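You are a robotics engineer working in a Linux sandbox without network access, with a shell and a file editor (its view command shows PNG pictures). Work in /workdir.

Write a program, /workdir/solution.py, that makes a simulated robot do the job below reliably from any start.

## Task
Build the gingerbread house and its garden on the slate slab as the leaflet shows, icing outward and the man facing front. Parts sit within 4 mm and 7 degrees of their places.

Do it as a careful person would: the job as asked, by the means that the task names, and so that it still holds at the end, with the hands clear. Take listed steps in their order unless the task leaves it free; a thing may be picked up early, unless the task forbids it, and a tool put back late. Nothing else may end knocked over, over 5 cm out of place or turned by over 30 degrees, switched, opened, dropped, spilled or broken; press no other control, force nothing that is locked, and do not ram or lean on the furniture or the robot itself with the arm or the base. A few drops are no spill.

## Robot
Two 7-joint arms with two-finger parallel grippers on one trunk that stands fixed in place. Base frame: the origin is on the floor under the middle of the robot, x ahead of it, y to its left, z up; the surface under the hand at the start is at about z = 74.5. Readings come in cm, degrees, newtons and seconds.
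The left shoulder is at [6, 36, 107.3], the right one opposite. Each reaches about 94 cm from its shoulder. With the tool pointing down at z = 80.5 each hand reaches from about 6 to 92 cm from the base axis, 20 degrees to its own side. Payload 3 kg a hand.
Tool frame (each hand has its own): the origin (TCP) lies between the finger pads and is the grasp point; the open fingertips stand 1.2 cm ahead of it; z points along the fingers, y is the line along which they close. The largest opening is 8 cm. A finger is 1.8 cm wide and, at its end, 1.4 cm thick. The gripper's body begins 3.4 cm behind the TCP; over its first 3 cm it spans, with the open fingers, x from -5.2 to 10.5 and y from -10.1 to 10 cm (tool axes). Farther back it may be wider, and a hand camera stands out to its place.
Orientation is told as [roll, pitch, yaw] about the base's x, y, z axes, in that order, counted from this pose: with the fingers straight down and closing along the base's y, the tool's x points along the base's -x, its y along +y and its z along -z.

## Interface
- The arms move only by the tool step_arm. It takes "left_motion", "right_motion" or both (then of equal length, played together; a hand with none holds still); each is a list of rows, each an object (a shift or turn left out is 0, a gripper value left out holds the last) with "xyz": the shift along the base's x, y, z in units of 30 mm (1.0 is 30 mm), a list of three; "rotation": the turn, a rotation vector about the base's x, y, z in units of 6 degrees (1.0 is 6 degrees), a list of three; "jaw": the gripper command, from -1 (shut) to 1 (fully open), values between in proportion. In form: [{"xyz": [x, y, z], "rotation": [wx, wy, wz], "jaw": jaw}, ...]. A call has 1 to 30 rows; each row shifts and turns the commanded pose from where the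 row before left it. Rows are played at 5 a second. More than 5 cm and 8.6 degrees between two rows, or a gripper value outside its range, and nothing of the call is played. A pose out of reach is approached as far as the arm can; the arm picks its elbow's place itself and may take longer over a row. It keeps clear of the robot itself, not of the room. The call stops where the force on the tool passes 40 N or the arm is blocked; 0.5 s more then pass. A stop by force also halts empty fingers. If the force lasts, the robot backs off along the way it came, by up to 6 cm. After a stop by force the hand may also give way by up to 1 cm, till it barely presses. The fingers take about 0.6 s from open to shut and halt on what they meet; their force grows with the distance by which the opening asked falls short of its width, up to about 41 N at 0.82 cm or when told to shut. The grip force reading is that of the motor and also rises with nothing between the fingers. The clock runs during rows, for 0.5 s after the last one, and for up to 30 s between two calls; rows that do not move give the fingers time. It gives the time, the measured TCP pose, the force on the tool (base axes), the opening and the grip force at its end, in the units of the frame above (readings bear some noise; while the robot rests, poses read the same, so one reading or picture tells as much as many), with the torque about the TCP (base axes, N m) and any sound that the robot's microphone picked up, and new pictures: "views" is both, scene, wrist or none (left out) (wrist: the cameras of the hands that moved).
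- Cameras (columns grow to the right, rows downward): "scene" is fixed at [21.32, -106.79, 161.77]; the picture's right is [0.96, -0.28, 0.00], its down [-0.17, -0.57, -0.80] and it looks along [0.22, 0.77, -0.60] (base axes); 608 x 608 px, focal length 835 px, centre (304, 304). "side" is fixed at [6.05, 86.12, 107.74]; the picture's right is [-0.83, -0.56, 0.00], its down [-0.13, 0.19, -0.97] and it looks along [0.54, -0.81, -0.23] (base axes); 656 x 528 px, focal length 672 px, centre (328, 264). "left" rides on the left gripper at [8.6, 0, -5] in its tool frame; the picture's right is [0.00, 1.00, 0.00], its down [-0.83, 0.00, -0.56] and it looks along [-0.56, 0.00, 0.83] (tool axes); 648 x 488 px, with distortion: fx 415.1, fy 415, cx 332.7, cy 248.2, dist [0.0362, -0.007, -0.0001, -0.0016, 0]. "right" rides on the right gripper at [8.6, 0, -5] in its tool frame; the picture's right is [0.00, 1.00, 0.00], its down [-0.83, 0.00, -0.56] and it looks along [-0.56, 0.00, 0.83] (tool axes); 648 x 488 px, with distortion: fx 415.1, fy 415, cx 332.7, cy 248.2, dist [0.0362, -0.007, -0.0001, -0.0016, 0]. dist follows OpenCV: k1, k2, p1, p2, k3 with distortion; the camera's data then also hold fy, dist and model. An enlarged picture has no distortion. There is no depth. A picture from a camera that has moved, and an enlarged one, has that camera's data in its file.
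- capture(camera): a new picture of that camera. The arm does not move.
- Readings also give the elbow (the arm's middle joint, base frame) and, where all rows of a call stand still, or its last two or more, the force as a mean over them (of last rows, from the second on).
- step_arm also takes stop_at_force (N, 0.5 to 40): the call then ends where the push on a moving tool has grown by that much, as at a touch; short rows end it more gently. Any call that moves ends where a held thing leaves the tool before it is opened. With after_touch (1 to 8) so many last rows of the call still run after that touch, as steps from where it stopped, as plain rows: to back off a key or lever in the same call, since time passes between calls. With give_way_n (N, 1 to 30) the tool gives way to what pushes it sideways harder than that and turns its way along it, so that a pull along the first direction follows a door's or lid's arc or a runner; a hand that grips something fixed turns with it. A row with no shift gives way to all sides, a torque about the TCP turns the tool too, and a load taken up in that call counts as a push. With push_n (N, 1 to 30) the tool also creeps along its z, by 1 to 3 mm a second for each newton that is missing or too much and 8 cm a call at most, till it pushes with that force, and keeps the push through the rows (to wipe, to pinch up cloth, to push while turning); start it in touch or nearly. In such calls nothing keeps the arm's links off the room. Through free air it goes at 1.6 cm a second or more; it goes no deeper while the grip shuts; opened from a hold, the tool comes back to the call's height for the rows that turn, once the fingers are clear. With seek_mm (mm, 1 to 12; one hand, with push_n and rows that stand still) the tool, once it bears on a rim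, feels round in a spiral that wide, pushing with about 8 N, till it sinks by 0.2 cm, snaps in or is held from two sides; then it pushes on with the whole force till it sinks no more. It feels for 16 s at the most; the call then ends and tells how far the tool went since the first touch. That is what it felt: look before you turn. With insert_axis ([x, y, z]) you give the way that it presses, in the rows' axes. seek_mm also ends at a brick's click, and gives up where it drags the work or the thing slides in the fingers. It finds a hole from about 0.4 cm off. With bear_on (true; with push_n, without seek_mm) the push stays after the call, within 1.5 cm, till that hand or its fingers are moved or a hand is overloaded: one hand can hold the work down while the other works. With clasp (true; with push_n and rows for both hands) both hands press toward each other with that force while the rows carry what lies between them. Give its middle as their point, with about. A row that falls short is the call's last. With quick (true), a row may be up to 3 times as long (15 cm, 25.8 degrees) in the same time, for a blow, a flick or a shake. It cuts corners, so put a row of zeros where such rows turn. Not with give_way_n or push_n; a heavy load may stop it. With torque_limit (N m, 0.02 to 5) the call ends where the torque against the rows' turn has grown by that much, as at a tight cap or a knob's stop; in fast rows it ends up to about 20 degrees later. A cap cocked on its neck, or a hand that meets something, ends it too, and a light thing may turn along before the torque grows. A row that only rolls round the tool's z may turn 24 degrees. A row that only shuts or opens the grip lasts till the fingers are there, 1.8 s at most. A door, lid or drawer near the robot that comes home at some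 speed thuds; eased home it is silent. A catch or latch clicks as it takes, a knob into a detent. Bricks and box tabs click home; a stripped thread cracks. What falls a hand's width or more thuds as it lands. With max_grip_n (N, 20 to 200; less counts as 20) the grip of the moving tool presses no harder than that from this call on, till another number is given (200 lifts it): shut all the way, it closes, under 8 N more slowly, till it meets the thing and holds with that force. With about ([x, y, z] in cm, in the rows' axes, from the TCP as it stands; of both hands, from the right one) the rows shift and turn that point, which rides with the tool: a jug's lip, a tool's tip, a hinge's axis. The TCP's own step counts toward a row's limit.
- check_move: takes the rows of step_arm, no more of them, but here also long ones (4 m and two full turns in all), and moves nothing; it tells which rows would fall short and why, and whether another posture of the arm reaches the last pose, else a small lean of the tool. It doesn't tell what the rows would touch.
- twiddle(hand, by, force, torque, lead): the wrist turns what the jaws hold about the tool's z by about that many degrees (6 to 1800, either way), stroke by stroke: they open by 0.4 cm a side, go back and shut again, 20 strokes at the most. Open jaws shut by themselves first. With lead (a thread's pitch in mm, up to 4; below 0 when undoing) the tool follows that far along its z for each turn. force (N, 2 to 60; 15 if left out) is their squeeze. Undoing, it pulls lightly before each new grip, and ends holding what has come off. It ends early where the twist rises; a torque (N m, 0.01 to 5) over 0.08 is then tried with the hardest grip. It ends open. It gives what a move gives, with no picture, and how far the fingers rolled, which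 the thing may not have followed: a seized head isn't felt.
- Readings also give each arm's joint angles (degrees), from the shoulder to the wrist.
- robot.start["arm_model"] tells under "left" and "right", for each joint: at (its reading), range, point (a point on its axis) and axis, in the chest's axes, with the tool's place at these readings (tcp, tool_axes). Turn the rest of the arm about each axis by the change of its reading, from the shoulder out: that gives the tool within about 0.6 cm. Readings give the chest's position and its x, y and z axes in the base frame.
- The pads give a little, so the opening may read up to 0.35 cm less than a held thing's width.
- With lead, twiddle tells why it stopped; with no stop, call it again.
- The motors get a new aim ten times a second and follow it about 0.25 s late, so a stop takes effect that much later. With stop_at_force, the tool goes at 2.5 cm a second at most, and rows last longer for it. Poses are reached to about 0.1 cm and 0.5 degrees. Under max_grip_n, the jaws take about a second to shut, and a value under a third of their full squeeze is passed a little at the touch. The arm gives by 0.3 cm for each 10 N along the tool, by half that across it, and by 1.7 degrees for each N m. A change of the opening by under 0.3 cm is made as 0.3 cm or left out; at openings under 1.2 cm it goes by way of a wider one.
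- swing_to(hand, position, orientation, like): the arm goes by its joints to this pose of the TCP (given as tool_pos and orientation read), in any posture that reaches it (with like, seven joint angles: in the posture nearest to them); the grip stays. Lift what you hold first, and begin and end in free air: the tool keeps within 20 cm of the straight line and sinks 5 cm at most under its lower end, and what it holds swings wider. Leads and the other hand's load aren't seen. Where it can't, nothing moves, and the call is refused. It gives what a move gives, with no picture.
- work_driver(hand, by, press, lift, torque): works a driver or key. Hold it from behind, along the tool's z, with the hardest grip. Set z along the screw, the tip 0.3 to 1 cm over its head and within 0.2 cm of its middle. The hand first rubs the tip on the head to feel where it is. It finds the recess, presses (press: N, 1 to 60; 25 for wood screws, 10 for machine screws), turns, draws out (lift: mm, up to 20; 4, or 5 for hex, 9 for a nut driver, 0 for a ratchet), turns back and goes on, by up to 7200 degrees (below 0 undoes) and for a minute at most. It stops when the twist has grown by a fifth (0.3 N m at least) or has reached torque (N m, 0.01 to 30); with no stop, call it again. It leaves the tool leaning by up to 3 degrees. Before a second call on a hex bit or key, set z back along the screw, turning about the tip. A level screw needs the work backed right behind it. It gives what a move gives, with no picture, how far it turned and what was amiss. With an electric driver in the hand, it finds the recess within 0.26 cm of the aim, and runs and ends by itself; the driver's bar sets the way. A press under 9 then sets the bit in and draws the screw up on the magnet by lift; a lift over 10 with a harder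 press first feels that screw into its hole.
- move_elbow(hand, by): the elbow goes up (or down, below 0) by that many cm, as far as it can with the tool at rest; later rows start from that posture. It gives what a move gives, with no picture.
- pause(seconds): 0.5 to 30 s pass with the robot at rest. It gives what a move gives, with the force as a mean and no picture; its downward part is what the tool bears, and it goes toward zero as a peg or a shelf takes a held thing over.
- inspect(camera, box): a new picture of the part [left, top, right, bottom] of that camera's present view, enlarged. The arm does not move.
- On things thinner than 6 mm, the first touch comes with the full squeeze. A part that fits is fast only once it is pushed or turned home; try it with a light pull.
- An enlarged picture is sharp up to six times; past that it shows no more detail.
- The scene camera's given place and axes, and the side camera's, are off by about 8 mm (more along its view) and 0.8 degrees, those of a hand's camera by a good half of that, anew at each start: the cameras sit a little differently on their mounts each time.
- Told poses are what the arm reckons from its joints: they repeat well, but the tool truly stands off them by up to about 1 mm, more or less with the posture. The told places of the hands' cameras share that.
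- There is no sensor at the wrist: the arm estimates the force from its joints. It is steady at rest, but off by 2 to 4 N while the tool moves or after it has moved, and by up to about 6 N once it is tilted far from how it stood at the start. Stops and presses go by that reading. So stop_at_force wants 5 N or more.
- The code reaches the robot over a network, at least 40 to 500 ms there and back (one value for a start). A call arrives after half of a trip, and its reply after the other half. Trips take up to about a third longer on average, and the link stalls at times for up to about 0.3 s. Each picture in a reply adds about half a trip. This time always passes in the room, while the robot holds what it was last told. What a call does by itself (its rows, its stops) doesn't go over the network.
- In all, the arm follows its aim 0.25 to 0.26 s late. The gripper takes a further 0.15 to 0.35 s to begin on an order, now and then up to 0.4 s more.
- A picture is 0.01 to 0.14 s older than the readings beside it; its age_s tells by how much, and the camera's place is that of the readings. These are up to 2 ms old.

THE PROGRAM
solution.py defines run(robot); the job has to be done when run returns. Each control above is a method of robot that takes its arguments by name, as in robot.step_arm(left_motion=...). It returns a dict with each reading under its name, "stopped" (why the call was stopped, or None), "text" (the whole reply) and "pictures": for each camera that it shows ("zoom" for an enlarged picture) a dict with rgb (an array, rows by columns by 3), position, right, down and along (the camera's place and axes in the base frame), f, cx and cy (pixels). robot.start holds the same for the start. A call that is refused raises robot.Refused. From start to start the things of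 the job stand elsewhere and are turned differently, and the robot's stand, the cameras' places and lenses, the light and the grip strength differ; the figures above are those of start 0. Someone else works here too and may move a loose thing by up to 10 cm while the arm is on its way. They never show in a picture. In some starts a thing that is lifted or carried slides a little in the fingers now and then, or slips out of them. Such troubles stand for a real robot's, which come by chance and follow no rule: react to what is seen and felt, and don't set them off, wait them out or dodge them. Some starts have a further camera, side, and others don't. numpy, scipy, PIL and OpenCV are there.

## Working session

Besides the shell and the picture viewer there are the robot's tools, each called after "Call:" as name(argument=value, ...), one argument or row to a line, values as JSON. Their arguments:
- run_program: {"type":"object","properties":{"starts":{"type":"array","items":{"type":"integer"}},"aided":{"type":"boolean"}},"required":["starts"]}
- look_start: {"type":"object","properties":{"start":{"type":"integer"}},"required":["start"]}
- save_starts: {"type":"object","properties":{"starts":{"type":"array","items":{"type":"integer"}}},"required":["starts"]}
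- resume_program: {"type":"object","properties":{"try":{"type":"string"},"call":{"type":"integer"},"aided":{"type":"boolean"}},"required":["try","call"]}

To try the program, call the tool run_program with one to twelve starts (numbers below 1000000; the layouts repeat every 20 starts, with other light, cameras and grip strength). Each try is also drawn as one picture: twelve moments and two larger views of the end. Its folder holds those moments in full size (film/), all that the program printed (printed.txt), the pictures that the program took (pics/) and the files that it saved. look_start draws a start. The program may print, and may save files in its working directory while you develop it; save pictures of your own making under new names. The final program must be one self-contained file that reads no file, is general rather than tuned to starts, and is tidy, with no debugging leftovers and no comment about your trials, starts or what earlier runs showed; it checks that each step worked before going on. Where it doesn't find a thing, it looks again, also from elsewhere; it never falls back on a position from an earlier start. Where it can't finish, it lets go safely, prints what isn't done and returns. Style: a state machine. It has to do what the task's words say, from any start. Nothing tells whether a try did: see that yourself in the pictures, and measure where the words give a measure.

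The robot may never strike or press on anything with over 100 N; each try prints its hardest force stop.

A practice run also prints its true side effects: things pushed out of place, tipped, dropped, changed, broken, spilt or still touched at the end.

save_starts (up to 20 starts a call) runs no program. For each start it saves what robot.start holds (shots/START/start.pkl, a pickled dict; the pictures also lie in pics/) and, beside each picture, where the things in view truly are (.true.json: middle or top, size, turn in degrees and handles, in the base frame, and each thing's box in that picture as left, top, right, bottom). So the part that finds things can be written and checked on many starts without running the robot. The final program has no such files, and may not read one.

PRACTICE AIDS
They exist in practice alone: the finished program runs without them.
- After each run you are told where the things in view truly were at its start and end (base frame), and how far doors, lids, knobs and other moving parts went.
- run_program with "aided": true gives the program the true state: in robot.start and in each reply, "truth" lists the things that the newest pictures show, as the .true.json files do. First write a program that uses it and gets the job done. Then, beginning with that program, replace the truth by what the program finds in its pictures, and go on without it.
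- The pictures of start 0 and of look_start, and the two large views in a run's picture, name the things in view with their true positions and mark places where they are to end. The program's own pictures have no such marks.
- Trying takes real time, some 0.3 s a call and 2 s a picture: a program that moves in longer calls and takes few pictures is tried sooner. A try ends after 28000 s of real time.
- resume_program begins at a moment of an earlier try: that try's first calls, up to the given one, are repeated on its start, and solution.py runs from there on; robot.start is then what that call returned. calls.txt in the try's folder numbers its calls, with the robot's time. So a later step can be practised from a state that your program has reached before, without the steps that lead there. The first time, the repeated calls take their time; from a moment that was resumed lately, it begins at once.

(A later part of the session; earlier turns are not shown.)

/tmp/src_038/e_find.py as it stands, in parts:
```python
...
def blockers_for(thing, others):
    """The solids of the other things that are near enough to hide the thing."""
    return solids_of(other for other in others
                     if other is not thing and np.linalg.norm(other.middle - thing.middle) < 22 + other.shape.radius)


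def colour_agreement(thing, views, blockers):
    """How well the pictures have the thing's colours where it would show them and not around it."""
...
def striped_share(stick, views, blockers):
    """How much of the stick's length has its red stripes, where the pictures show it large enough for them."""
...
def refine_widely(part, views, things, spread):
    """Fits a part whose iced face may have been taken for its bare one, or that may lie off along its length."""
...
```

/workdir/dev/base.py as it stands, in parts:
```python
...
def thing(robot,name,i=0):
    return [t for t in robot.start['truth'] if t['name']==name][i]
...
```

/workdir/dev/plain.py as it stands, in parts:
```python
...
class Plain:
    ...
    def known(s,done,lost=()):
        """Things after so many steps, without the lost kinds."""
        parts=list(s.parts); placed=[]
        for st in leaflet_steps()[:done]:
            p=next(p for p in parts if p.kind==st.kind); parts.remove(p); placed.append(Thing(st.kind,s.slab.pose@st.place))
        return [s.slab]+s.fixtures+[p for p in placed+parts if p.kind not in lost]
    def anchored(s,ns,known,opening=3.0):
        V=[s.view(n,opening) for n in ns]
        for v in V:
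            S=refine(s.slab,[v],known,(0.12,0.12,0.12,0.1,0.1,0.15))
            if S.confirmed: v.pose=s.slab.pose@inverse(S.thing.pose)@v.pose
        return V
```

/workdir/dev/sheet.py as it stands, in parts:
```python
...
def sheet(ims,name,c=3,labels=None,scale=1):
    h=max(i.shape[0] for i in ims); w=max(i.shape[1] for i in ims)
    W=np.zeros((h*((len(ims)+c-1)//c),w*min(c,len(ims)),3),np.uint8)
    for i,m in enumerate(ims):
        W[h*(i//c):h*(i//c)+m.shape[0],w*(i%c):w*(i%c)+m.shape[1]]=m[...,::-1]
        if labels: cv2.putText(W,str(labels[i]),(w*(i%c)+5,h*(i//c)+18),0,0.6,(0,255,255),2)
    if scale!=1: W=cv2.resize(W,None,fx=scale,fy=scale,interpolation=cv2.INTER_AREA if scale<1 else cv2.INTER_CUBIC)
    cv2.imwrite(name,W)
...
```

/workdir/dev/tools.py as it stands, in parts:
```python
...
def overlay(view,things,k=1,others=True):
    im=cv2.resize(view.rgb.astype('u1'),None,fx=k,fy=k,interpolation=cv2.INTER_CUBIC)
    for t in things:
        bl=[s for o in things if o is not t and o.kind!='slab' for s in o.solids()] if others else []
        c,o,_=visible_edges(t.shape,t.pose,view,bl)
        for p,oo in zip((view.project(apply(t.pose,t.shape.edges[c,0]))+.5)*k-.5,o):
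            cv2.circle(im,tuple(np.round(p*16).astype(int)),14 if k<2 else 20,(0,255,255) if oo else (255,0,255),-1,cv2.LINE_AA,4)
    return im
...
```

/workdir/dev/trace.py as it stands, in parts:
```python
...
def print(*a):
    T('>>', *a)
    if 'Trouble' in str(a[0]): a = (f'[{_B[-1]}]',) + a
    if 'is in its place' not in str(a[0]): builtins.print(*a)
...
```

```bash
cd /workdir; export PYTHONPATH=dev:/tmp:$PYTHONPATH; cat > /tmp/t2.py <<'E'
from plain import *
R=Plain('038_start511')
for ns in ([685,688,691,694],[754,757,760,764],[778,781,784,788],[913,916,919,922]):
    K=R.known(12,['fence']); V=R.anchored(ns,K,0.0)
    print(ns)
    for p in K:
        if p.kind in ('stick','roof'):
            S=refine_widely(p,V,K,(0.3,0.3,0.2,2,2,2)); b=blockers_for(p,K)
            print('  ',p.kind,(S.thing.middle-p.middle).round(1),'agree %.2f seen %.0f col %.2f'%(S.agreement,S.seen,colour_agreement(S.thing,V,b)), p.kind=='stick' and 'stripes %.2f'%striped_share(S.thing,V,b))
ims=[]
for ns in ([685,688,691,694],[754,757,760,764]):
    K=R.known(12,['fence']); V=R.anchored(ns,K,0.0); ims+=[overlay(v,[p for p in K if p.kind=='stick']) for v in V]
sheet(ims,'/tmp/s.png',3,list('12345678'),0.75)
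E
python3 /tmp/t2.py
```

```text
[685, 688, 691, 694]
   roof [ 0.1 -0.  -0. ] agree 0.97 seen 6 col 1.00 False
   roof [ 0.1 -0.1  0.1] agree 0.60 seen 291 col 0.99 False
   stick [ 0.1 -0.5 -0.5] agree 0.09 seen 45 col 0.67 stripes 0.14
[754, 757, 760, 764]
   roof [ 0.1 -0.1  0. ] agree 0.61 seen 399 col 0.93 False
   roof [ 0.1 -0.1  0.1] agree 0.64 seen 901 col 0.98 False
   stick [ 0.  -0.1  0. ] agree 0.65 seen 311 col 0.77 stripes 0.99
[778, 781, 784, 788]
   roof [ 0.1 -0.1 -0.1] agree 0.80 seen 7 col 1.00 False
   roof [ 0.1 -0.1  0.1] agree 0.61 seen 312 col 1.00 False
   stick [ 0.  -0.6 -0.5] agree 0.09 seen 61 col 0.66 stripes 0.13
[913, 916, 919, 922]
   roof [0.  0.1 0.1] agree 0.76 seen 12 col 1.00 False
   roof [ 0.1 -0.1  0.1] agree 0.26 seen 327 col 0.70 False
   stick [0.1 0.  0. ] agree 0.17 seen 46 col 0.59 stripes 0.76
```

View /tmp/s.png

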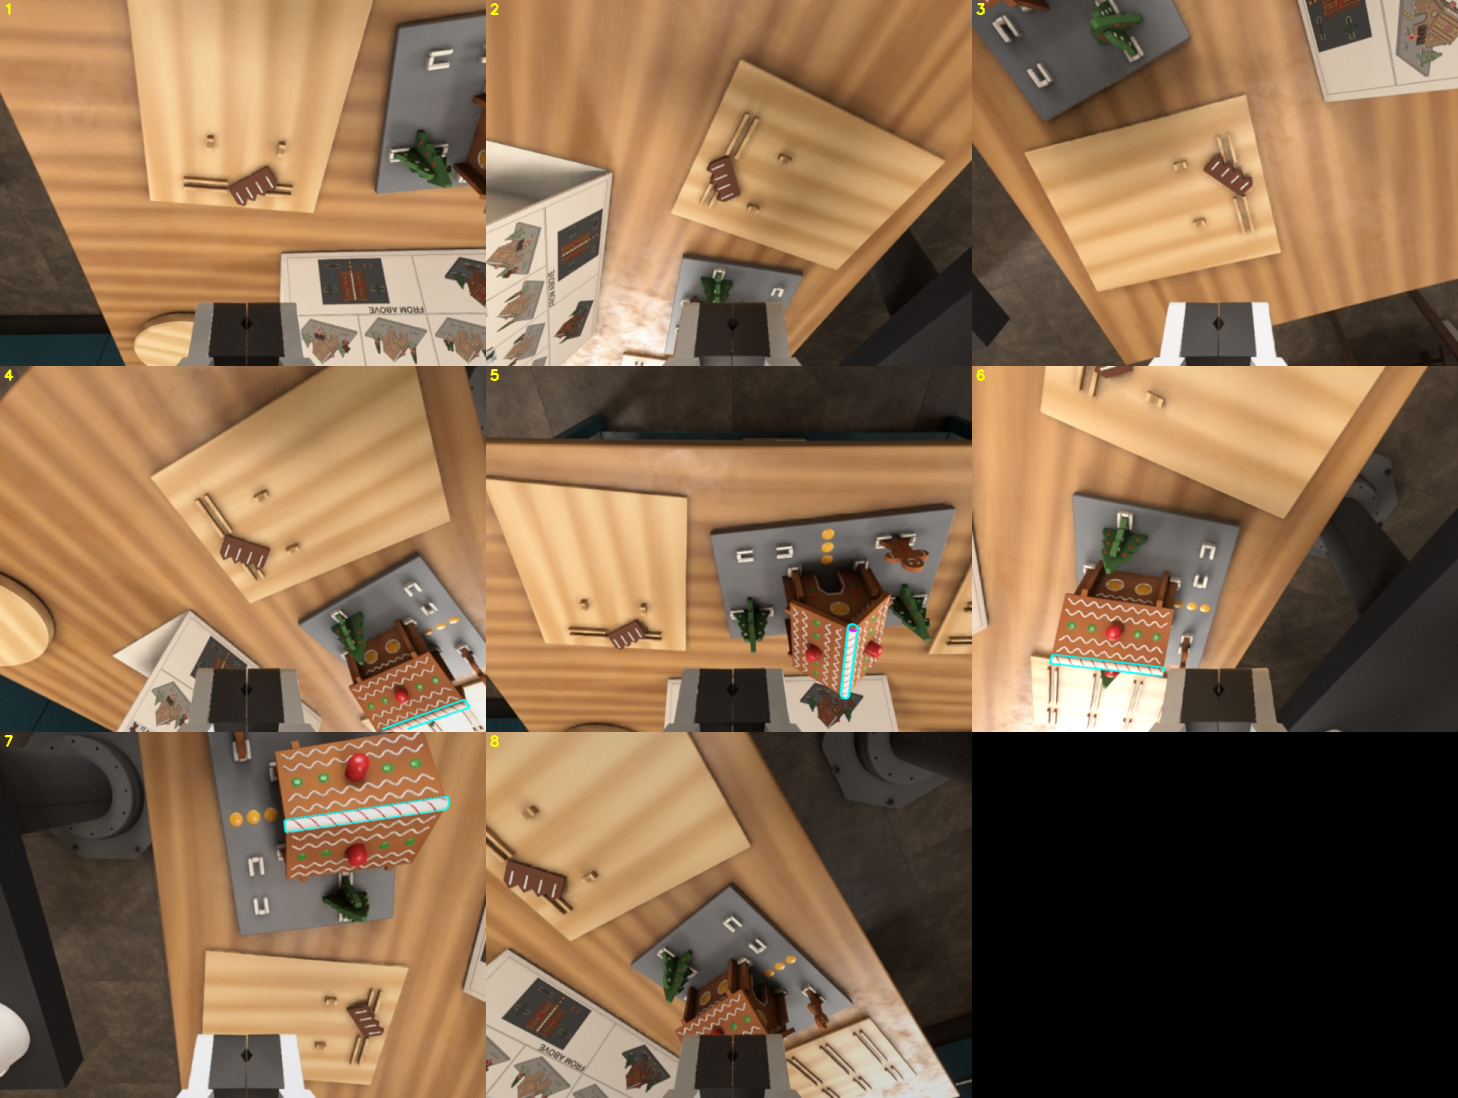

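```bash
cd /workdir; export PYTHONPATH=dev:/tmp:$PYTHONPATH; cat > /tmp/cache.py <<'E'
from plain import *
names=sorted(os.path.basename(d) for d in glob.glob('/workdir/runs/03[458]_start*'))
for n in names[int(sys.argv[1])::2]:
    try:
        R=Plain(n); print(n,len(R.parts),[t.kind for t in R.fixtures],R.survey,flush=True)
    except Exception as e: print(n,'FAILED',repr(e),flush=True)
E
(OMP_NUM_THREADS=1 python3 /tmp/cache.py 0 > /tmp/c0.txt 2>&1 &  OMP_NUM_THREADS=1 python3 /tmp/cache.py 1 > /tmp/c1.txt 2>&1; wait); cat /tmp/c0.txt /tmp/c1.txt | sort | cut -c1-120
```

```text
034_start203 13 ['leaflet', 'first board', 'second board'] [68, 70, 72, 75]
034_start212 13 ['leaflet', 'first board', 'second board'] [69, 73, 76, 80]
034_start214 12 ['leaflet', 'first board', 'second board'] [70, 73, 75, 78]
034_start304 13 ['leaflet', 'first board', 'second board'] [72, 75, 77, 80]
034_start306 13 ['leaflet', 'first board', 'second board'] [71, 73, 77, 79]
034_start307 13 ['leaflet', 'first board', 'second board'] [71, 73, 76, 78]
034_start308 13 ['leaflet', 'first board', 'second board'] [68, 70, 73, 75]
034_start309 13 ['leaflet', 'first board', 'second board'] [70, 73, 75, 78]
034_start311 13 ['leaflet', 'first board', 'second board'] [72, 74, 78, 82]
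034_start313 13 ['leaflet', 'first board', 'second board'] [73, 76, 80, 84]
034_start319 13 ['leaflet', 'first board', 'second board'] [67, 70, 72, 74]
034_start323 13 ['leaflet', 'first board', 'second board'] [68, 70, 73, 75]
035_start400 13 ['leaflet', 'first board', 'second board'] [69, 71, 75, 77]
035_start401 13 ['leaflet', 'first board', 'second board'] [66, 68, 71, 73]
035_start402 13 ['leaflet', 'first board', 'second board'] [67, 69, 72, 74]
035_start405 13 ['leaflet', 'first board', 'second board'] [69, 71, 74, 76]
035_start407 13 ['leaflet', 'first board', 'second board'] [70, 73, 75, 77]
035_start410 13 ['leaflet', 'first board', 'second board'] [69, 71, 74, 76]
035_start412 13 ['leaflet', 'first board', 'second board'] [71, 75, 78, 82]
035_start414 13 ['leaflet', 'first board', 'second board'] [71, 74, 76, 78]
035_start415 13 ['leaflet', 'first board', 'second board'] [67, 71, 73, 76]
035_start416 13 ['leaflet', 'first board', 'second board'] [73, 75, 78, 80]
035_start417 13 ['leaflet', 'first board', 'second board'] [69, 71, 74, 76]
035_start418 13 ['leaflet', 'first board', 'second board'] [69, 72, 74, 76]
038_start503 13 ['leaflet', 'first board', 'second board'] [72, 74, 77, 79]
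038_start504 13 ['leaflet', 'first board', 'second board'] [71, 73, 76, 78]
038_start506 13 ['leaflet', 'first board', 'second board'] [70, 72, 76, 78]
038_start508 13 ['leaflet', 'first board', 'second board'] [69, 71, 74, 76]
038_start509 13 ['leaflet', 'first board', 'second board'] [67, 70, 72, 75]
038_start511 13 ['leaflet', 'first board', 'second board'] [69, 71, 75, 79]
038_start513 13 ['leaflet', 'first board', 'second board'] [69, 72, 76, 80]
038_start519 13 ['leaflet', 'first board', 'second board'] [67, 69, 72, 74]
038_start520 13 ['leaflet', 'first board', 'second board'] [69, 71, 75, 77]
038_start527 13 ['leaflet', 'first board', 'second board'] [70, 72, 75, 77]
038_start534 13 ['leaflet', 'first board', 'second board'] [70, 73, 75, 77]
038_start536 13 ['leaflet', 'first board', 'second board'] [72, 74, 77, 79]
```

```bash
cd /workdir; ls; wc -l src/*; cat build.sh; diff -q solution.py /tmp/final_038.py
```

```text
__pycache__
build.sh
dev
pics
runs
shots
solution.py
src
start0
   216 src/a_geometry.py
   261 src/b_shapes.py
   235 src/c_arm.py
   234 src/d_fit.py
   328 src/e_find.py
   471 src/f_plan.py
   235 src/g_shop.py
   372 src/h_job.py
  2352 total
#!/bin/sh
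# build.sh [dev file ...]: concatenates the sources (and dev extras) into solution.py
cd /workdir; cat src/*.py "$@" > solution.py; python3 -m py_compile solution.py && wc -l solution.py
```

```bash
cd /workdir; cat src/e_find.py
```

```text
# ---------------------------------------------------------------- finding things

DOUBTFUL, CONVINCING, CLEAR, CERTAIN = 0.25, 0.37, 0.53, 0.78
STICK_REST_HEIGHT = 1.3
# Shifts, either way, after which a part still looks much the same.
LOOK_ALIKE_SHIFTS = {**{kind: [(1.2, 0)] for kind in PLATES}, "fence": [(1.6, 0)], "roof": [(0, 1.5)],
                     "stick": [(0, length) for length in range(1, 6)]}
TWINS = {"door gable": "plain gable", "plain gable": "door gable"}


@dataclass
class Sighting:
    """A thing as fitted to pictures: how well they agree, from 0 to 1, and how much of it they show."""
    thing: Thing
    agreement: float
    seen: float

    @property
    def merit(self):
        return self.agreement * min(1.0, self.seen / 25)

    @property
    def weight(self):
        return (self.agreement - CONVINCING) * self.seen

    def outweighs(self, rival):
        return self.weight > max(rival.weight, 0) + 5

    @property
    def confirmed(self):
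        return self.merit > CONVINCING

    @property
    def refuted(self):
        return self.seen > 15 and self.agreement < DOUBTFUL


def solids_of(things):
    return [solid for thing in things for solid in thing.solids()]


def blockers_for(thing, others):
    """The solids of the other things that are near enough to hide the thing."""
    return solids_of(other for other in others
                     if other is not thing and np.linalg.norm(other.middle - thing.middle) < 22 + other.shape.radius)


def colour_agreement(thing, views, blockers):
    """How well the pictures have the thing's colours where it would show them and not around it."""
    shape, hits = thing.shape, defaultdict(list)
    for view in views:
        hidden = view.cover(view.hands + [(solid, pose) for solid, pose in blockers if solid.colour == shape.colour]
                            + thing.solids())
        halo = apply(thing.pose, shape.halo)
        halo = halo[view.contains(view.project(halo)) & ~view.lookup(hidden, halo)]
        hits["halo"] += list(1 - view.lookup(view.colours[shape.colour], halo))
        for colour, spots in shape.spots.items():
            points, normals = apply(thing.pose, spots[:, 0]), spots[:, 1] @ thing.pose[:3, :3].T
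            sight = unit(view.eye - points)
            chosen = few(np.flatnonzero((sight * normals).sum(1) > 0.2), 80)
            chosen = chosen[view.shows((points + 0.25 * sight)[chosen], blockers + thing.solids(), 0.0)]
            image = view.colours[colour]
            image = image if colour == "bare" else cv2.dilate(image, disc(0.1 * view.scale))
            hits[colour] += list(view.lookup(image, points[chosen]))
    weights = [min(len(found), 16) * (0.3 if colour == "red" else 1) for colour, found in hits.items()]
    rates = [np.log(0.15 + 0.85 * np.mean(found)) if found else 0 for found in hits.values()]
    return np.exp(np.average(rates, weights=weights)) if hits[shape.colour] else 0.0


def striped_share(stick, views, blockers):
    """How much of the stick's length has its red stripes, where the pictures show it large enough for them."""
    points, axis = apply(stick.pose, np.outer(np.arange(-6.5, 6.5, 0.05), (0, 1, 0))), stick.pose[:3, 1]
    striped, judged, pitch = [np.ones(40, bool)], [np.ones(40, bool)], np.ones((1, 31))
    for view in views:
        sight = unit(view.eye - points)
        front = points + 0.5 * unit(sight - np.outer(sight @ axis, axis))
        pixels = view.project(front)
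        detail = np.minimum(np.linalg.norm(np.gradient(pixels, axis=0), axis=1), 1)
        shown = (detail > 0.4) & view.shows(front + 0.3 * sight, blockers, 0.0)
        redness = -np.diff(np.log(view.sample(pixels[None], 0.6) + 6))[..., 0] - np.float32(view.cast[0])
        ground = cv2.morphologyEx(redness, cv2.MORPH_OPEN, np.ones((1, 15)))
        striped.append(cv2.dilate(np.uint8((redness - ground > 0.08 * detail) & (ground < 0.25)), pitch)[0])
        judged.append(cv2.erode(np.uint8([shown]), pitch)[0] > 0)
    return np.concatenate(striped)[np.concatenate(judged)].mean()


def refine(thing, views, things, spread):
    """Fits a thing to the pictures. The spread tells how far off it may be, along and about the base's axes."""
    blockers = blockers_for(thing, things)
    result = fit(thing.shape, thing.pose, views, spread, blockers, shift(*thing.middle))
    return sighting_of(thing.at(result.change @ thing.pose), result, views, blockers)


def sighting_of(thing, result, views, blockers):
    agreement = result.support * colour_agreement(thing, views, blockers)
    if thing.kind == "stick":
        agreement *= 0.3 + 0.7 * striped_share(thing, views, blockers)
    return Sighting(thing, agreement, result.seen)


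def refine_widely(part, views, things, spread):
    """Fits a part whose iced face may have been taken for its bare one, or that may lie off along its length."""
    def variant(change):
        return refine(part.at(part.pose @ change), views, [thing for thing in things if thing is not part], spread)

    sighting = variant(np.eye(4))
    if part.kind in PLATES and "bare" in part.shape.spots:
        reverse = variant(turn("z", 180))
        if reverse.merit > 1.2 * sighting.merit:
            return reverse
    slid = max((variant(shift(side * x, side * y)) for x, y in LOOK_ALIKE_SHIFTS[part.kind] for side in (-1, 1)),
               key=lambda rival: rival.weight)
    return slid if slid.merit > sighting.merit and slid.outweighs(sighting) else sighting


def refine_held(part, views, things, hand):
    """Fits a part that the fingers squeeze, and that may have slid or turned in them; the smaller slides first."""
    blockers, sightings = blockers_for(part, things), []
    usual, wide = {"stick": 0.0, "roof": 0.03}.get(part.kind, 0.05), (0.9, 0.2, 0.9, 4, 10, 4)
    starts = [(usual, 0, 0, (0.4, 0.12, 0.4, 1, 4, 1)), (usual, 0, 0, wide), (2.4 * usual, 0, 0, wide)]
    starts += [(usual, slide, angle, wide) for slide in (0.3, 1.5) for angle in (0, 20, -20, 40, -40, 65, -65)]
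    for squeeze, slide, angle, spread in starts:
        in_hand = shift(z=slide) @ turn("y", angle) @ inverse(hand) @ part.pose
        result = fit(part.shape, hand @ np.diag([1, 1 - squeeze, 1, 1]) @ in_hand, views, spread, blockers, hand)
        sightings.append(sighting_of(part.at(result.change @ hand @ in_hand), result, views, blockers))
        best = max(sightings, key=lambda sighting: sighting.merit * (1.1 if sighting is sightings[0] else 1))
        if best.merit > (CLEAR if len(sightings) < 3 else CONVINCING):
            break
    return best


def level_slab(pose):
    """The slab's pose as it lies on the table."""
    return shift(*pose[:2, 3], TABLE_HEIGHT + SLAB_THICKNESS) @ turn("z", heading(pose[:3, 0]))


def calibrate_cameras(arms, slab, views):
    """Finds the slab's exact place, and each camera's mount and colour cast, from (arm, view) pairs of the slab."""
    top = slab.shape.spots["grey"]
    top = apply(slab.pose, top[top[:, 1, 2] > 0.9, 0])
    for arm in arms:
        tints = [view.lookup(view.tint, top[view.shows(top, [])]) for owner, view in views if owner is arm]
        if len(tints) < 3:
            raise Trouble(f"the {arm.side} camera has too few views of the slab")
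        arm.cast = np.median(np.concatenate(tints), axis=0)
    records = [(arms.index(arm), view, view.pose @ inverse(arm.mount)) for arm, view in views]
    for arm, view in views:
        view.cast = arm.cast

    def misses(values, seen):
        pose, mounts = shift(*values[:2], slab.pose[2, 3]) @ turn("z", values[2]), values[3:].reshape(2, 6)
        return np.concatenate([mounts.ravel() / 0.6] + [
            difference(pose, told @ twist(mounts[index]) @ relative) / (0.06, 0.06, 0.06, 0.25, 0.25, 0.1)
            for index, told, relative in seen])

    values = np.r_[slab.pose[:2, 3], heading(slab.pose[:3, 0]), np.zeros(12)]
    for spread in ((0.7, 0.7, 0.6, 0.8, 0.8, 1.2), (0.4, 0.4, 0.4, 0.8, 0.8, 0.8)):
        sightings = [refine(slab, [view], [], spread) for _, view, _ in records]
        seen = [(index, told, inverse(view.pose) @ sighting.thing.pose)
                for (index, view, told), sighting in zip(records, sightings) if sighting.merit > DOUBTFUL]
        solution = least_squares(misses, values, args=(seen,), loss="soft_l1")
        values = solution.x
        slab.pose = shift(*values[:2], slab.pose[2, 3]) @ turn("z", values[2])
        for index, view, told in records:
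            arms[index].mount = twist(values[3:].reshape(2, 6)[index])
            view.pose = told @ arms[index].mount
    if len(seen) < len(records) - 2 or np.abs(solution.fun).max() > 10:
        raise Trouble("the pictures of the slab don't agree")


class Evidence:
    """What the colours of some pictures say for or against a kind of thing, where no known thing is."""

    def __init__(self, kind, views, known):
        self.kind, self.shape, self.views, self.maps = kind, SHAPES[kind], views, []
        main = self.shape.colour
        for view in views:
            covered = view.cover(solids_of(thing for thing in known if thing.kind not in SUPPORTS))
            alike = [thing for thing in known if thing.shape.colour == main or thing.kind.startswith("leaflet")]
            blind = view.cover(view.hands + solids_of(alike))
            blind[[0, -1]] = blind[:, [0, -1]] = True
            if main == "white":
                blind |= covered
            maps = {}
            for colour in self.shape.spots:
                image = cv2.dilate(view.colours[colour], disc(view.scale * (0.1 if colour in (main, "bare") else 0.3)))
                image = image - (0.9 if colour == "bare" else 0.4)
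                maps[colour] = np.where(blind | (covered & (image < 0)), 0, image)
            self.maps.append(maps)

    def admits(self, points, slack):
        """Which of the points may lie on the thing."""
        votes = np.array([view.lookup(cv2.dilate(maps[self.shape.colour], disc(slack * view.scale)), points)
                          for view, maps in zip(self.views, self.maps)])
        return (votes.max(0) > 0.3) & (votes.min(0) > -0.1)

    def scores(self, turns, middles):
        """How well the thing fits with these rotation matrices and places of its middle."""
        shape, total = self.shape, np.zeros(len(middles))
        turns = np.broadcast_to(turns, (len(middles), 3, 3)).transpose(0, 2, 1).astype(np.float32)
        for view, maps in zip(self.views, self.maps):
            inside = view.contains(view.project(middles), -shape.radius * view.scale)
            own, places = turns[inside], middles[inside, None]
            sight = own @ unit(view.eye - middles[inside])[..., None]
            halo = (few(shape.halo, 24) - shape.middle) @ own + places
            total[inside] -= 1.5 * view.lookup(maps[shape.colour], halo).mean(1)
            for colour, spots in shape.spots.items():
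                weight, spots = (3.0, few(spots, 50)) if colour == shape.colour else (2.5 / len(maps), few(spots, 16))
                facing = (spots[:, 1] @ sight)[..., 0] > 0.15
                hits = view.lookup(maps[colour], (spots[:, 0] - shape.middle) @ own + places)
                total[inside] += weight * (hits * facing).sum(1) / (facing.sum(1) + 1)
        return total

    def best(self, turns, middles, scores, count):
        """The best poses that differ from each other."""
        poses = []
        while len(poses) < count and len(scores) and scores.max() > 0.8:
            i = scores.argmax()
            poses.append(frame(*turns[i].T, middles[i]) @ shift(*-self.shape.middle))
            alike = (turns * turns[i]).sum((1, 2)) > 1 + 2 * np.cos(np.radians(25))
            scores = np.where(alike & (np.linalg.norm(middles - middles[i], axis=1) < 1.5), 0, scores)
        return poses


def laid_out(evidence):
    """Likely poses of a thing that stands or lies as it was laid out, each with its spread."""
    kind, shape = evidence.kind, evidence.shape
    foot = SLAB_THICKNESS if kind == "slab" else BOARD_THICKNESS + STICK_REST_HEIGHT * (kind == "stick")
    pitch, step = (1.0, 6) if kind == "slab" else (0.6, 9)
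    cells = np.mgrid[15:90:pitch, -75:75:pitch, 0:1].reshape(3, -1).T + (TABLE_HEIGHT + foot) * UP
    cells = cells[evidence.admits(cells + np.median(shape.spots[shape.colour][:, 0, 2]) * UP, 0.6)]
    middles = few(cells, 2500) + shape.middle[2] * UP
    turns = np.array([turn("z", angle)[:3, :3] for angle in range(0, 360, step)])
    scores = np.concatenate([evidence.scores(rotation, middles) for rotation in turns])
    poses = evidence.best(np.repeat(turns, len(middles), 0), np.tile(middles, (len(turns), 1)), scores, 8)
    lean = {"roof": 4.0, "slab": 1.0}.get(kind, 0.5)
    return [(pose, (0.5, 0.5, 0.3, lean, lean, 4)) for pose in poses]


def leaflet_in(view, known):
    """The leaflet that faces the robot in the picture, or None."""
    evidence = Evidence("leaflet", [view], known)
    grid = np.mgrid[55:115:1.5, -35:35:1.5, -30:31:5].reshape(3, -1).T
    turns = Rotation.from_rotvec(grid[:, 2:] * UP, degrees=True).as_matrix()
    middles = grid * (1, 1, 0) + (TABLE_HEIGHT + evidence.shape.middle[2]) * UP
    sightings = (refine(Thing("leaflet", pose), [view], known, (1.2, 1.2, 0.4, 0.5, 0.5, 3))
                 for pose in evidence.best(turns, middles, evidence.scores(turns, middles), 12))
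    return next((sighting.thing for sighting in sightings if sighting.merit > CERTAIN), None)


def tumbled(evidence):
    """Likely poses of a part that may lie in any way, found by trying many and improving the best."""
    shape, random = evidence.shape, np.random.default_rng(0)
    cells = np.mgrid[15:90:0.8, -75:75:0.8, TABLE_HEIGHT + 0.5:TABLE_HEIGHT + 15:0.8].reshape(3, -1).T
    cells = cells[evidence.admits(cells, 0.2)]
    if not len(cells):
        return []

    def rated(turns, middles):
        matrices = turns.as_matrix()
        lowest = (matrices[:, 2] @ (shape.solids[0].corners - shape.middle).T).min(1) + middles[:, 2]
        return evidence.scores(matrices, middles) - 2 * np.maximum(TABLE_HEIGHT - lowest, 0)

    count, climbers, trials = 12000, 150, 8
    half_turns = Rotation.from_rotvec(np.r_[180 * np.eye(3), np.zeros((15, 3))], degrees=True)
    flat = (Rotation.from_rotvec(random.uniform(0, 360, (count // 2, 1)) * UP, degrees=True)
            * Rotation.from_rotvec(random.choice([0, 90, 180, 270], (count // 2, 1)) * (1, 0, 0), degrees=True))
    turns = Rotation.concatenate([flat, Rotation.from_quat(random.normal(size=(count // 2, 4)))])
    middles = random.choice(cells, count) - turns.apply(0.7 * (random.choice(shape.skin, count) - shape.middle))
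    scores = rated(turns, middles)
    chosen = np.argsort(-scores)[:climbers]
    for size in np.geomspace(1.0, 0.15, 20):
        parents = np.repeat(chosen, trials)
        steps = size * random.normal(size=(len(parents), 6)) * (random.random((len(parents), 6)) < 0.6)
        flips = random.integers(len(half_turns), size=len(parents))
        steps[::trials], flips[::trials] = 0, len(half_turns) - 1
        turns = turns[parents] * Rotation.from_rotvec(20 * steps[:, 3:], degrees=True) * half_turns[flips]
        middles = middles[parents] + steps[:, :3]
        scores = rated(turns, middles)
        chosen = scores.reshape(-1, trials).argmax(1) + np.arange(0, len(scores), trials)
    poses = evidence.best(turns[chosen].as_matrix(), middles[chosen], scores[chosen], 10)
    return [(pose, (0.4, 0.4, 0.4, 5, 5, 5)) for pose in poses]


def depths(thing, other):
    """How far points of the thing's skin lie inside the other thing."""
    return -other.shape.distance(apply(inverse(other.pose) @ thing.pose, thing.shape.skin))


def overlap(thing, other):
    return (depths(thing, other) > (0.25 if other.kind in SUPPORTS else 0)).mean() > 0.15


def identify(kinds, guesses, views, known, admissible=lambda thing: True):
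    """Those of the wanted things that the pictures show, apart from the known ones; the clearest first."""
    found, kinds = [], list(kinds)
    while kinds and views:
        others, count = known + found, len(found)
        sightings = [refine(Thing(kind, pose), views, others, spread)
                     for kind in sorted(set(kinds)) for pose, spread in guesses(Evidence(kind, views, others))]
        for sighting in sorted(sightings, key=lambda sighting: -sighting.merit):
            thing = sighting.thing
            if (sighting.confirmed and thing.kind in kinds and admissible(thing)
                    and not any(overlap(thing, other) for other in known + found)):
                found.append(thing)
                kinds.remove(thing.kind)
        if len(found) == count:
            break
    return found


def board_under(kind, parts, views):
    """The board, found by the parts that stand in their places on it and by its edges; or None."""
    pairs = [(part.pose[:3, 3] * (1, 1, 0), np.array([x, y, 0]))
             for part in parts for name, x, y in BOARDS[kind] if name == part.kind]
    options = []
    for (a, own_a), (b, own_b) in combinations(pairs, 2):
        pose = shift(*a) @ turn("z", heading(b - a) - heading(own_b - own_a)) @ shift(*-own_a)
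        count = sum(np.linalg.norm(apply(pose, own) - point) < 0.5 for point, own in pairs)
        options += [(count + np.linalg.norm(b - a) / 100, pose)] if count > 1 else []
    if not options:
        return None
    found = Thing(kind, moved(max(options, key=lambda option: option[0])[1], (TABLE_HEIGHT + BOARD_THICKNESS) * UP))
    spread = (0.2, 0.2, 0.02, 0.02, 0.02, 0.7)
    result = fit(found.shape, found.pose, views, spread, blockers_for(found, parts), found.pose)
    return found.at(result.change @ found.pose)
```

```bash
cd /workdir; cat src/g_shop.py
```

```text
# ---------------------------------------------------------------- the table and what is on it

NEAR, ALIGNED = 0.3, 4.5
TALLEST_PART = 13.0


@dataclass(eq=False)
class Step:
    """One part to be set in: its place in the slab's frame, and the height above it at which it first touches."""
    name: str
    kind: str
    place: np.ndarray
    engagement: float = CLIP_HEIGHT


def leaflet_steps():
    steps = [Step(f"{side} wall", "wall", WALL_PLACES[side]) for side in SIDES]
    steps += [Step("door gable", "door gable", shift(y=-2), 6.0),
              Step("plain gable", "plain gable", shift(y=7) @ turn("z", 180), 6.0)]
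    steps += [Step(f"{side} roof", "roof", ROOF_PLACES[side]) for side in SIDES]
    steps += [Step("candy stick", "stick", STICK_PLACE, 1.0)]
    for kind, yaw, engagement in (("short tree", 0, CLIP_HEIGHT), ("tall tree", 90, 6.0)):
        # The far side comes first, so that it gets the nearer of two like parts.
        steps += [Step(f"{side} {kind}", kind, TREE_PLACES[side] @ turn("z", yaw), engagement)
                  for side in ("right", "left")]
    return steps + [Step("man", "man", MAN_PLACE), Step("fence", "fence", FENCE_PLACE)]


def is_at(part, place, distance=NEAR, angle=ALIGNED):
    """Whether the part is within so many cm and degrees of the place."""
    if part.kind == "stick":
        turned = np.degrees(np.arccos(min(1.0, abs(part.pose[:3, 1] @ place[:3, 1]))))
    else:
        turned = min(gap(part.pose, pose)[1] for pose in equivalents(part.kind, place))
    return turned < angle and np.linalg.norm(part.middle - apply(place, part.shape.middle)) < distance


def rests_on(upper, lower):
    return upper.middle[2] > lower.middle[2] and depths(upper.at(moved(upper.pose, -0.6 * UP)), lower).max() > 0.2


class Workshop:
    """What is known of the things on the table, and how the arms get about among them and look at them."""

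    def __init__(self, robot):
        self.robot = robot
        self.arms = [Arm(robot, side) for side in SIDES]
        self.steps = leaflet_steps()
        self.slab, self.fixtures, self.parts = None, [], []
        self.dismissed = []

    # ---- what is known

    def things(self, but=None):
        return [thing for thing in [self.slab] + self.fixtures + self.parts if thing and thing is not but]

    def missing(self):
        """The kinds of the parts whose whereabouts are unknown."""
        return list((Counter(step.kind for step in self.steps) - Counter(part.kind for part in self.parts)).elements())

    def target(self, step):
        return self.slab.pose @ step.place

    def placed(self, step):
        """The part that is in this step's place, or None."""
        return next((part for part in self.parts if part.kind == step.kind and is_at(part, self.target(step))), None)

    def dismiss(self, part):
        """Forgets a part that proved of no use, so that it is looked for anew."""
        self.parts.remove(part)
        self.dismissed.append(part)

    def loose(self):
        placed = [self.placed(step) for step in self.steps]
        return [part for part in self.parts if part not in placed]

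    @property
    def holder(self):
        return next((arm for arm in self.arms if arm.held), None)

    def other(self, arm):
        return self.arms[arm is self.arms[0]]

    def free_arms(self, point):
        """The arms that hold nothing, the one nearest to the point first."""
        return sorted((arm for arm in self.arms if not arm.held),
                      key=lambda arm: np.linalg.norm(point - arm.chain.shoulder))

    # ---- getting about

    def try_travel(self, arm, goal):
        if np.allclose(arm.aim, goal, atol=0.01):
            return True
        floor = TABLE_HEIGHT + TALLEST_PART if self.missing() else BOARD_CLEARANCE
        for refusals in range(4):
            ways = routes(arm, self.other(arm), goal, self.things(but=arm.held), floor)
            way = next(islice(ways, refusals, None), None)
            if way is None:
                break
            start, end, joints = way
            if arm.move(start, 2.0) and arm.swing(end, joints) and arm.move(goal, 1.0, stop_at_force=12):
                return True
            if arm.stopped:
                raise Trouble(f"the {arm.side} arm did not get on: {arm.stopped}")
        return False

    def park(self, arm):
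        return not arm.held and any(self.try_travel(arm, shift(x, y * arm.chain.outward, 110) @ FINGERS_DOWN)
                                    for x, y in ((36, 55), (42, 42), (48, 30)))

    def travel(self, arm, goal):
        """Goes to the pose by a clear way, with the other arm moved aside if need be. False where there is none."""
        return arm.chain.solve(goal) is not None and (
            self.try_travel(arm, goal) or any(self.park(aside) and self.try_travel(arm, goal)
                                              for aside in (self.other(arm), arm, self.other(arm))))

    def go(self, arm, goal):
        if not self.travel(arm, goal):
            arm.dead_ends.append(goal)
            raise Trouble(f"the {arm.side} arm finds no clear way")

    # ---- looking

    def photo(self, arm, box=None):
        if box is None:
            picture = self.robot.capture(camera=arm.side)["pictures"][arm.side]
        else:
            picture = self.robot.inspect(camera=arm.side, box=box)["pictures"]["zoom"]
        fingers = [(solid, arm.pose) for solid in finger_solids(round(arm.opening, 2))]
        return View(picture, arm.camera_pose(picture), fingers + self.other(arm).solids(), arm.cast)

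    def anchor(self, views):
        """Corrects the common pose of these pictures by the slab in them, and gives the sighting of it."""
        sighting = refine(self.slab, views, self.things(), (0.12, 0.12, 0.12, 0.1, 0.1, 0.15))
        for view in views if sighting.confirmed else []:
            view.pose = self.slab.pose @ inverse(sighting.thing.pose) @ view.pose
        return sighting

    def close_up(self, arm, thing):
        """An enlarged picture of the thing, and the sighting of the slab that goes with it."""
        whole = self.photo(arm)
        pixels = whole.project(apply(thing.pose, thing.shape.skin))
        extent = np.ptp(pixels, axis=0) + 5 * whole.focal / np.linalg.norm(thing.middle - whole.eye)
        size = whole.size * np.clip((extent / whole.size).max(), 0.25, 1.0)
        corner = np.clip((pixels.min(0) + pixels.max(0) - size) / 2, 0, whole.size - size)
        enlarged = self.photo(arm, [int(value) for value in (*corner, *(corner + size))])
        return enlarged, self.anchor([whole, enlarged])

    def both_views(self, arm, thing):
        """The pictures of a thing at this arm's fingers: its own, and a close one from the other hand."""
        own = self.photo(arm)
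        beside, slab = self.close_up(self.other(arm), thing)
        if self.anchor([own]).refuted and slab.refuted:
            raise Trouble("the slab is not where it was")
        return [own, beside]

    def vantages(self, thing, descent=0.0):
        """Brings a free hand's camera to one good view of the thing after another, and yields its arm."""
        sights = []
        for arm in self.free_arms(thing.middle):
            other = self.other(arm)
            if np.linalg.norm(other.pose[:2, 3] - thing.middle[:2]) < 25:
                self.park(other)
            for tool in viewpoints(arm, other, thing, self.things(but=thing), descent)[:30]:
                sight = unit((tool @ CAMERA_PLACE)[:3, 3] - thing.middle)
                if len(sights) < 3 and all(sight @ earlier < 0.85 for earlier in sights) and self.travel(arm, tool):
                    sights.append(sight)
                    yield arm

    def look_around(self, point):
        """Pictures of the table round a point, from up to four sides."""
        views, azimuths = [], [0, 110, -110, 55, -55, 180]
        centre = np.r_[point[:2], TABLE_HEIGHT + 4]
        for arm in self.free_arms(centre):
            if len(views) < 3:
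                self.park(self.other(arm))
                for azimuth in list(azimuths):
                    directions = product((40, 33), azimuth + np.array([0, 20, -20]), (55, 67, 45))
                    tools = stations(arm, self.other(arm), centre, self.things(), directions)
                    if len(views) < 4 and any(self.travel(arm, tool) for tool, _ in islice(tools, 4)):
                        views.append(self.photo(arm))
                        azimuths.remove(azimuth)
        return views

    def follow_slab(self, views):
        """Finds the slab anew after it has been moved, and with it all that stands on it."""
        riders = [part for part in self.parts if part not in self.loose()]
        for slab in identify(["slab"], laid_out, views, self.fixtures + self.loose()):
            change = level_slab(slab.pose) @ inverse(self.slab.pose)
            for thing in [self.slab] + riders:
                thing.pose = change @ thing.pose

    def find_boards(self, views):
        for found in filter(None, (board_under(kind, self.loose(), views) for kind in BOARDS)):
            self.fixtures = [thing for thing in self.fixtures if thing.kind != found.kind] + [found]

    def find_missing(self, views):
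        def in_place(evidence):
            return [(self.target(step), (0.3, 0.3, 0.3, 3, 3, 3))
                    for step in self.steps if step.kind == evidence.kind and not self.placed(step)]

        def in_rack(evidence):
            rest = shift(z=STICK_REST_HEIGHT) @ turn("z", 90) if evidence.kind == "stick" else np.eye(4)
            return [(thing.pose @ shift(x, y) @ rest, (0.4, 0.4, 0.3, 1, 1, 3))
                    for thing in self.fixtures for kind, x, y in BOARDS.get(thing.kind, []) if kind == evidence.kind]

        def anyhow(evidence):
            return in_place(evidence) + in_rack(evidence) + laid_out(evidence) + tumbled(evidence)

        def admissible(thing):
            return sum(thing.kind == other.kind and is_at(thing, other.pose, 1.0, 15) for other in self.dismissed) < 3

        self.parts[:0] = identify(self.missing(), anyhow, views, self.things(), admissible)

    def take_stock(self, views):
        """Checks all things against the pictures, and finds again those that are gone from where they were."""
        slabs = [self.anchor([view]) for view in views]
        if sum(slab.refuted for slab in slabs) > sum(slab.confirmed for slab in slabs):
            self.follow_slab(views)
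        self.find_missing(views)
        count, held = len(self.parts), [arm.held for arm in self.arms]
        for part in sorted(self.parts, key=lambda part: -part.middle[2]):
            placed = filter(None, map(self.placed, self.steps))
            if part in held or any(rests_on(upper, part) for upper in placed):
                continue
            sighting = refine_widely(part, views, self.things(), (0.3, 0.3, 0.2, 2, 2, 2))
            if sighting.refuted:
                self.parts.remove(part)
            elif sighting.confirmed and not is_at(sighting.thing, part.pose, 0.25, 3):
                part.pose = sighting.thing.pose
        if len(self.parts) < count:
            self.find_missing(views)
            self.find_boards(views)
```

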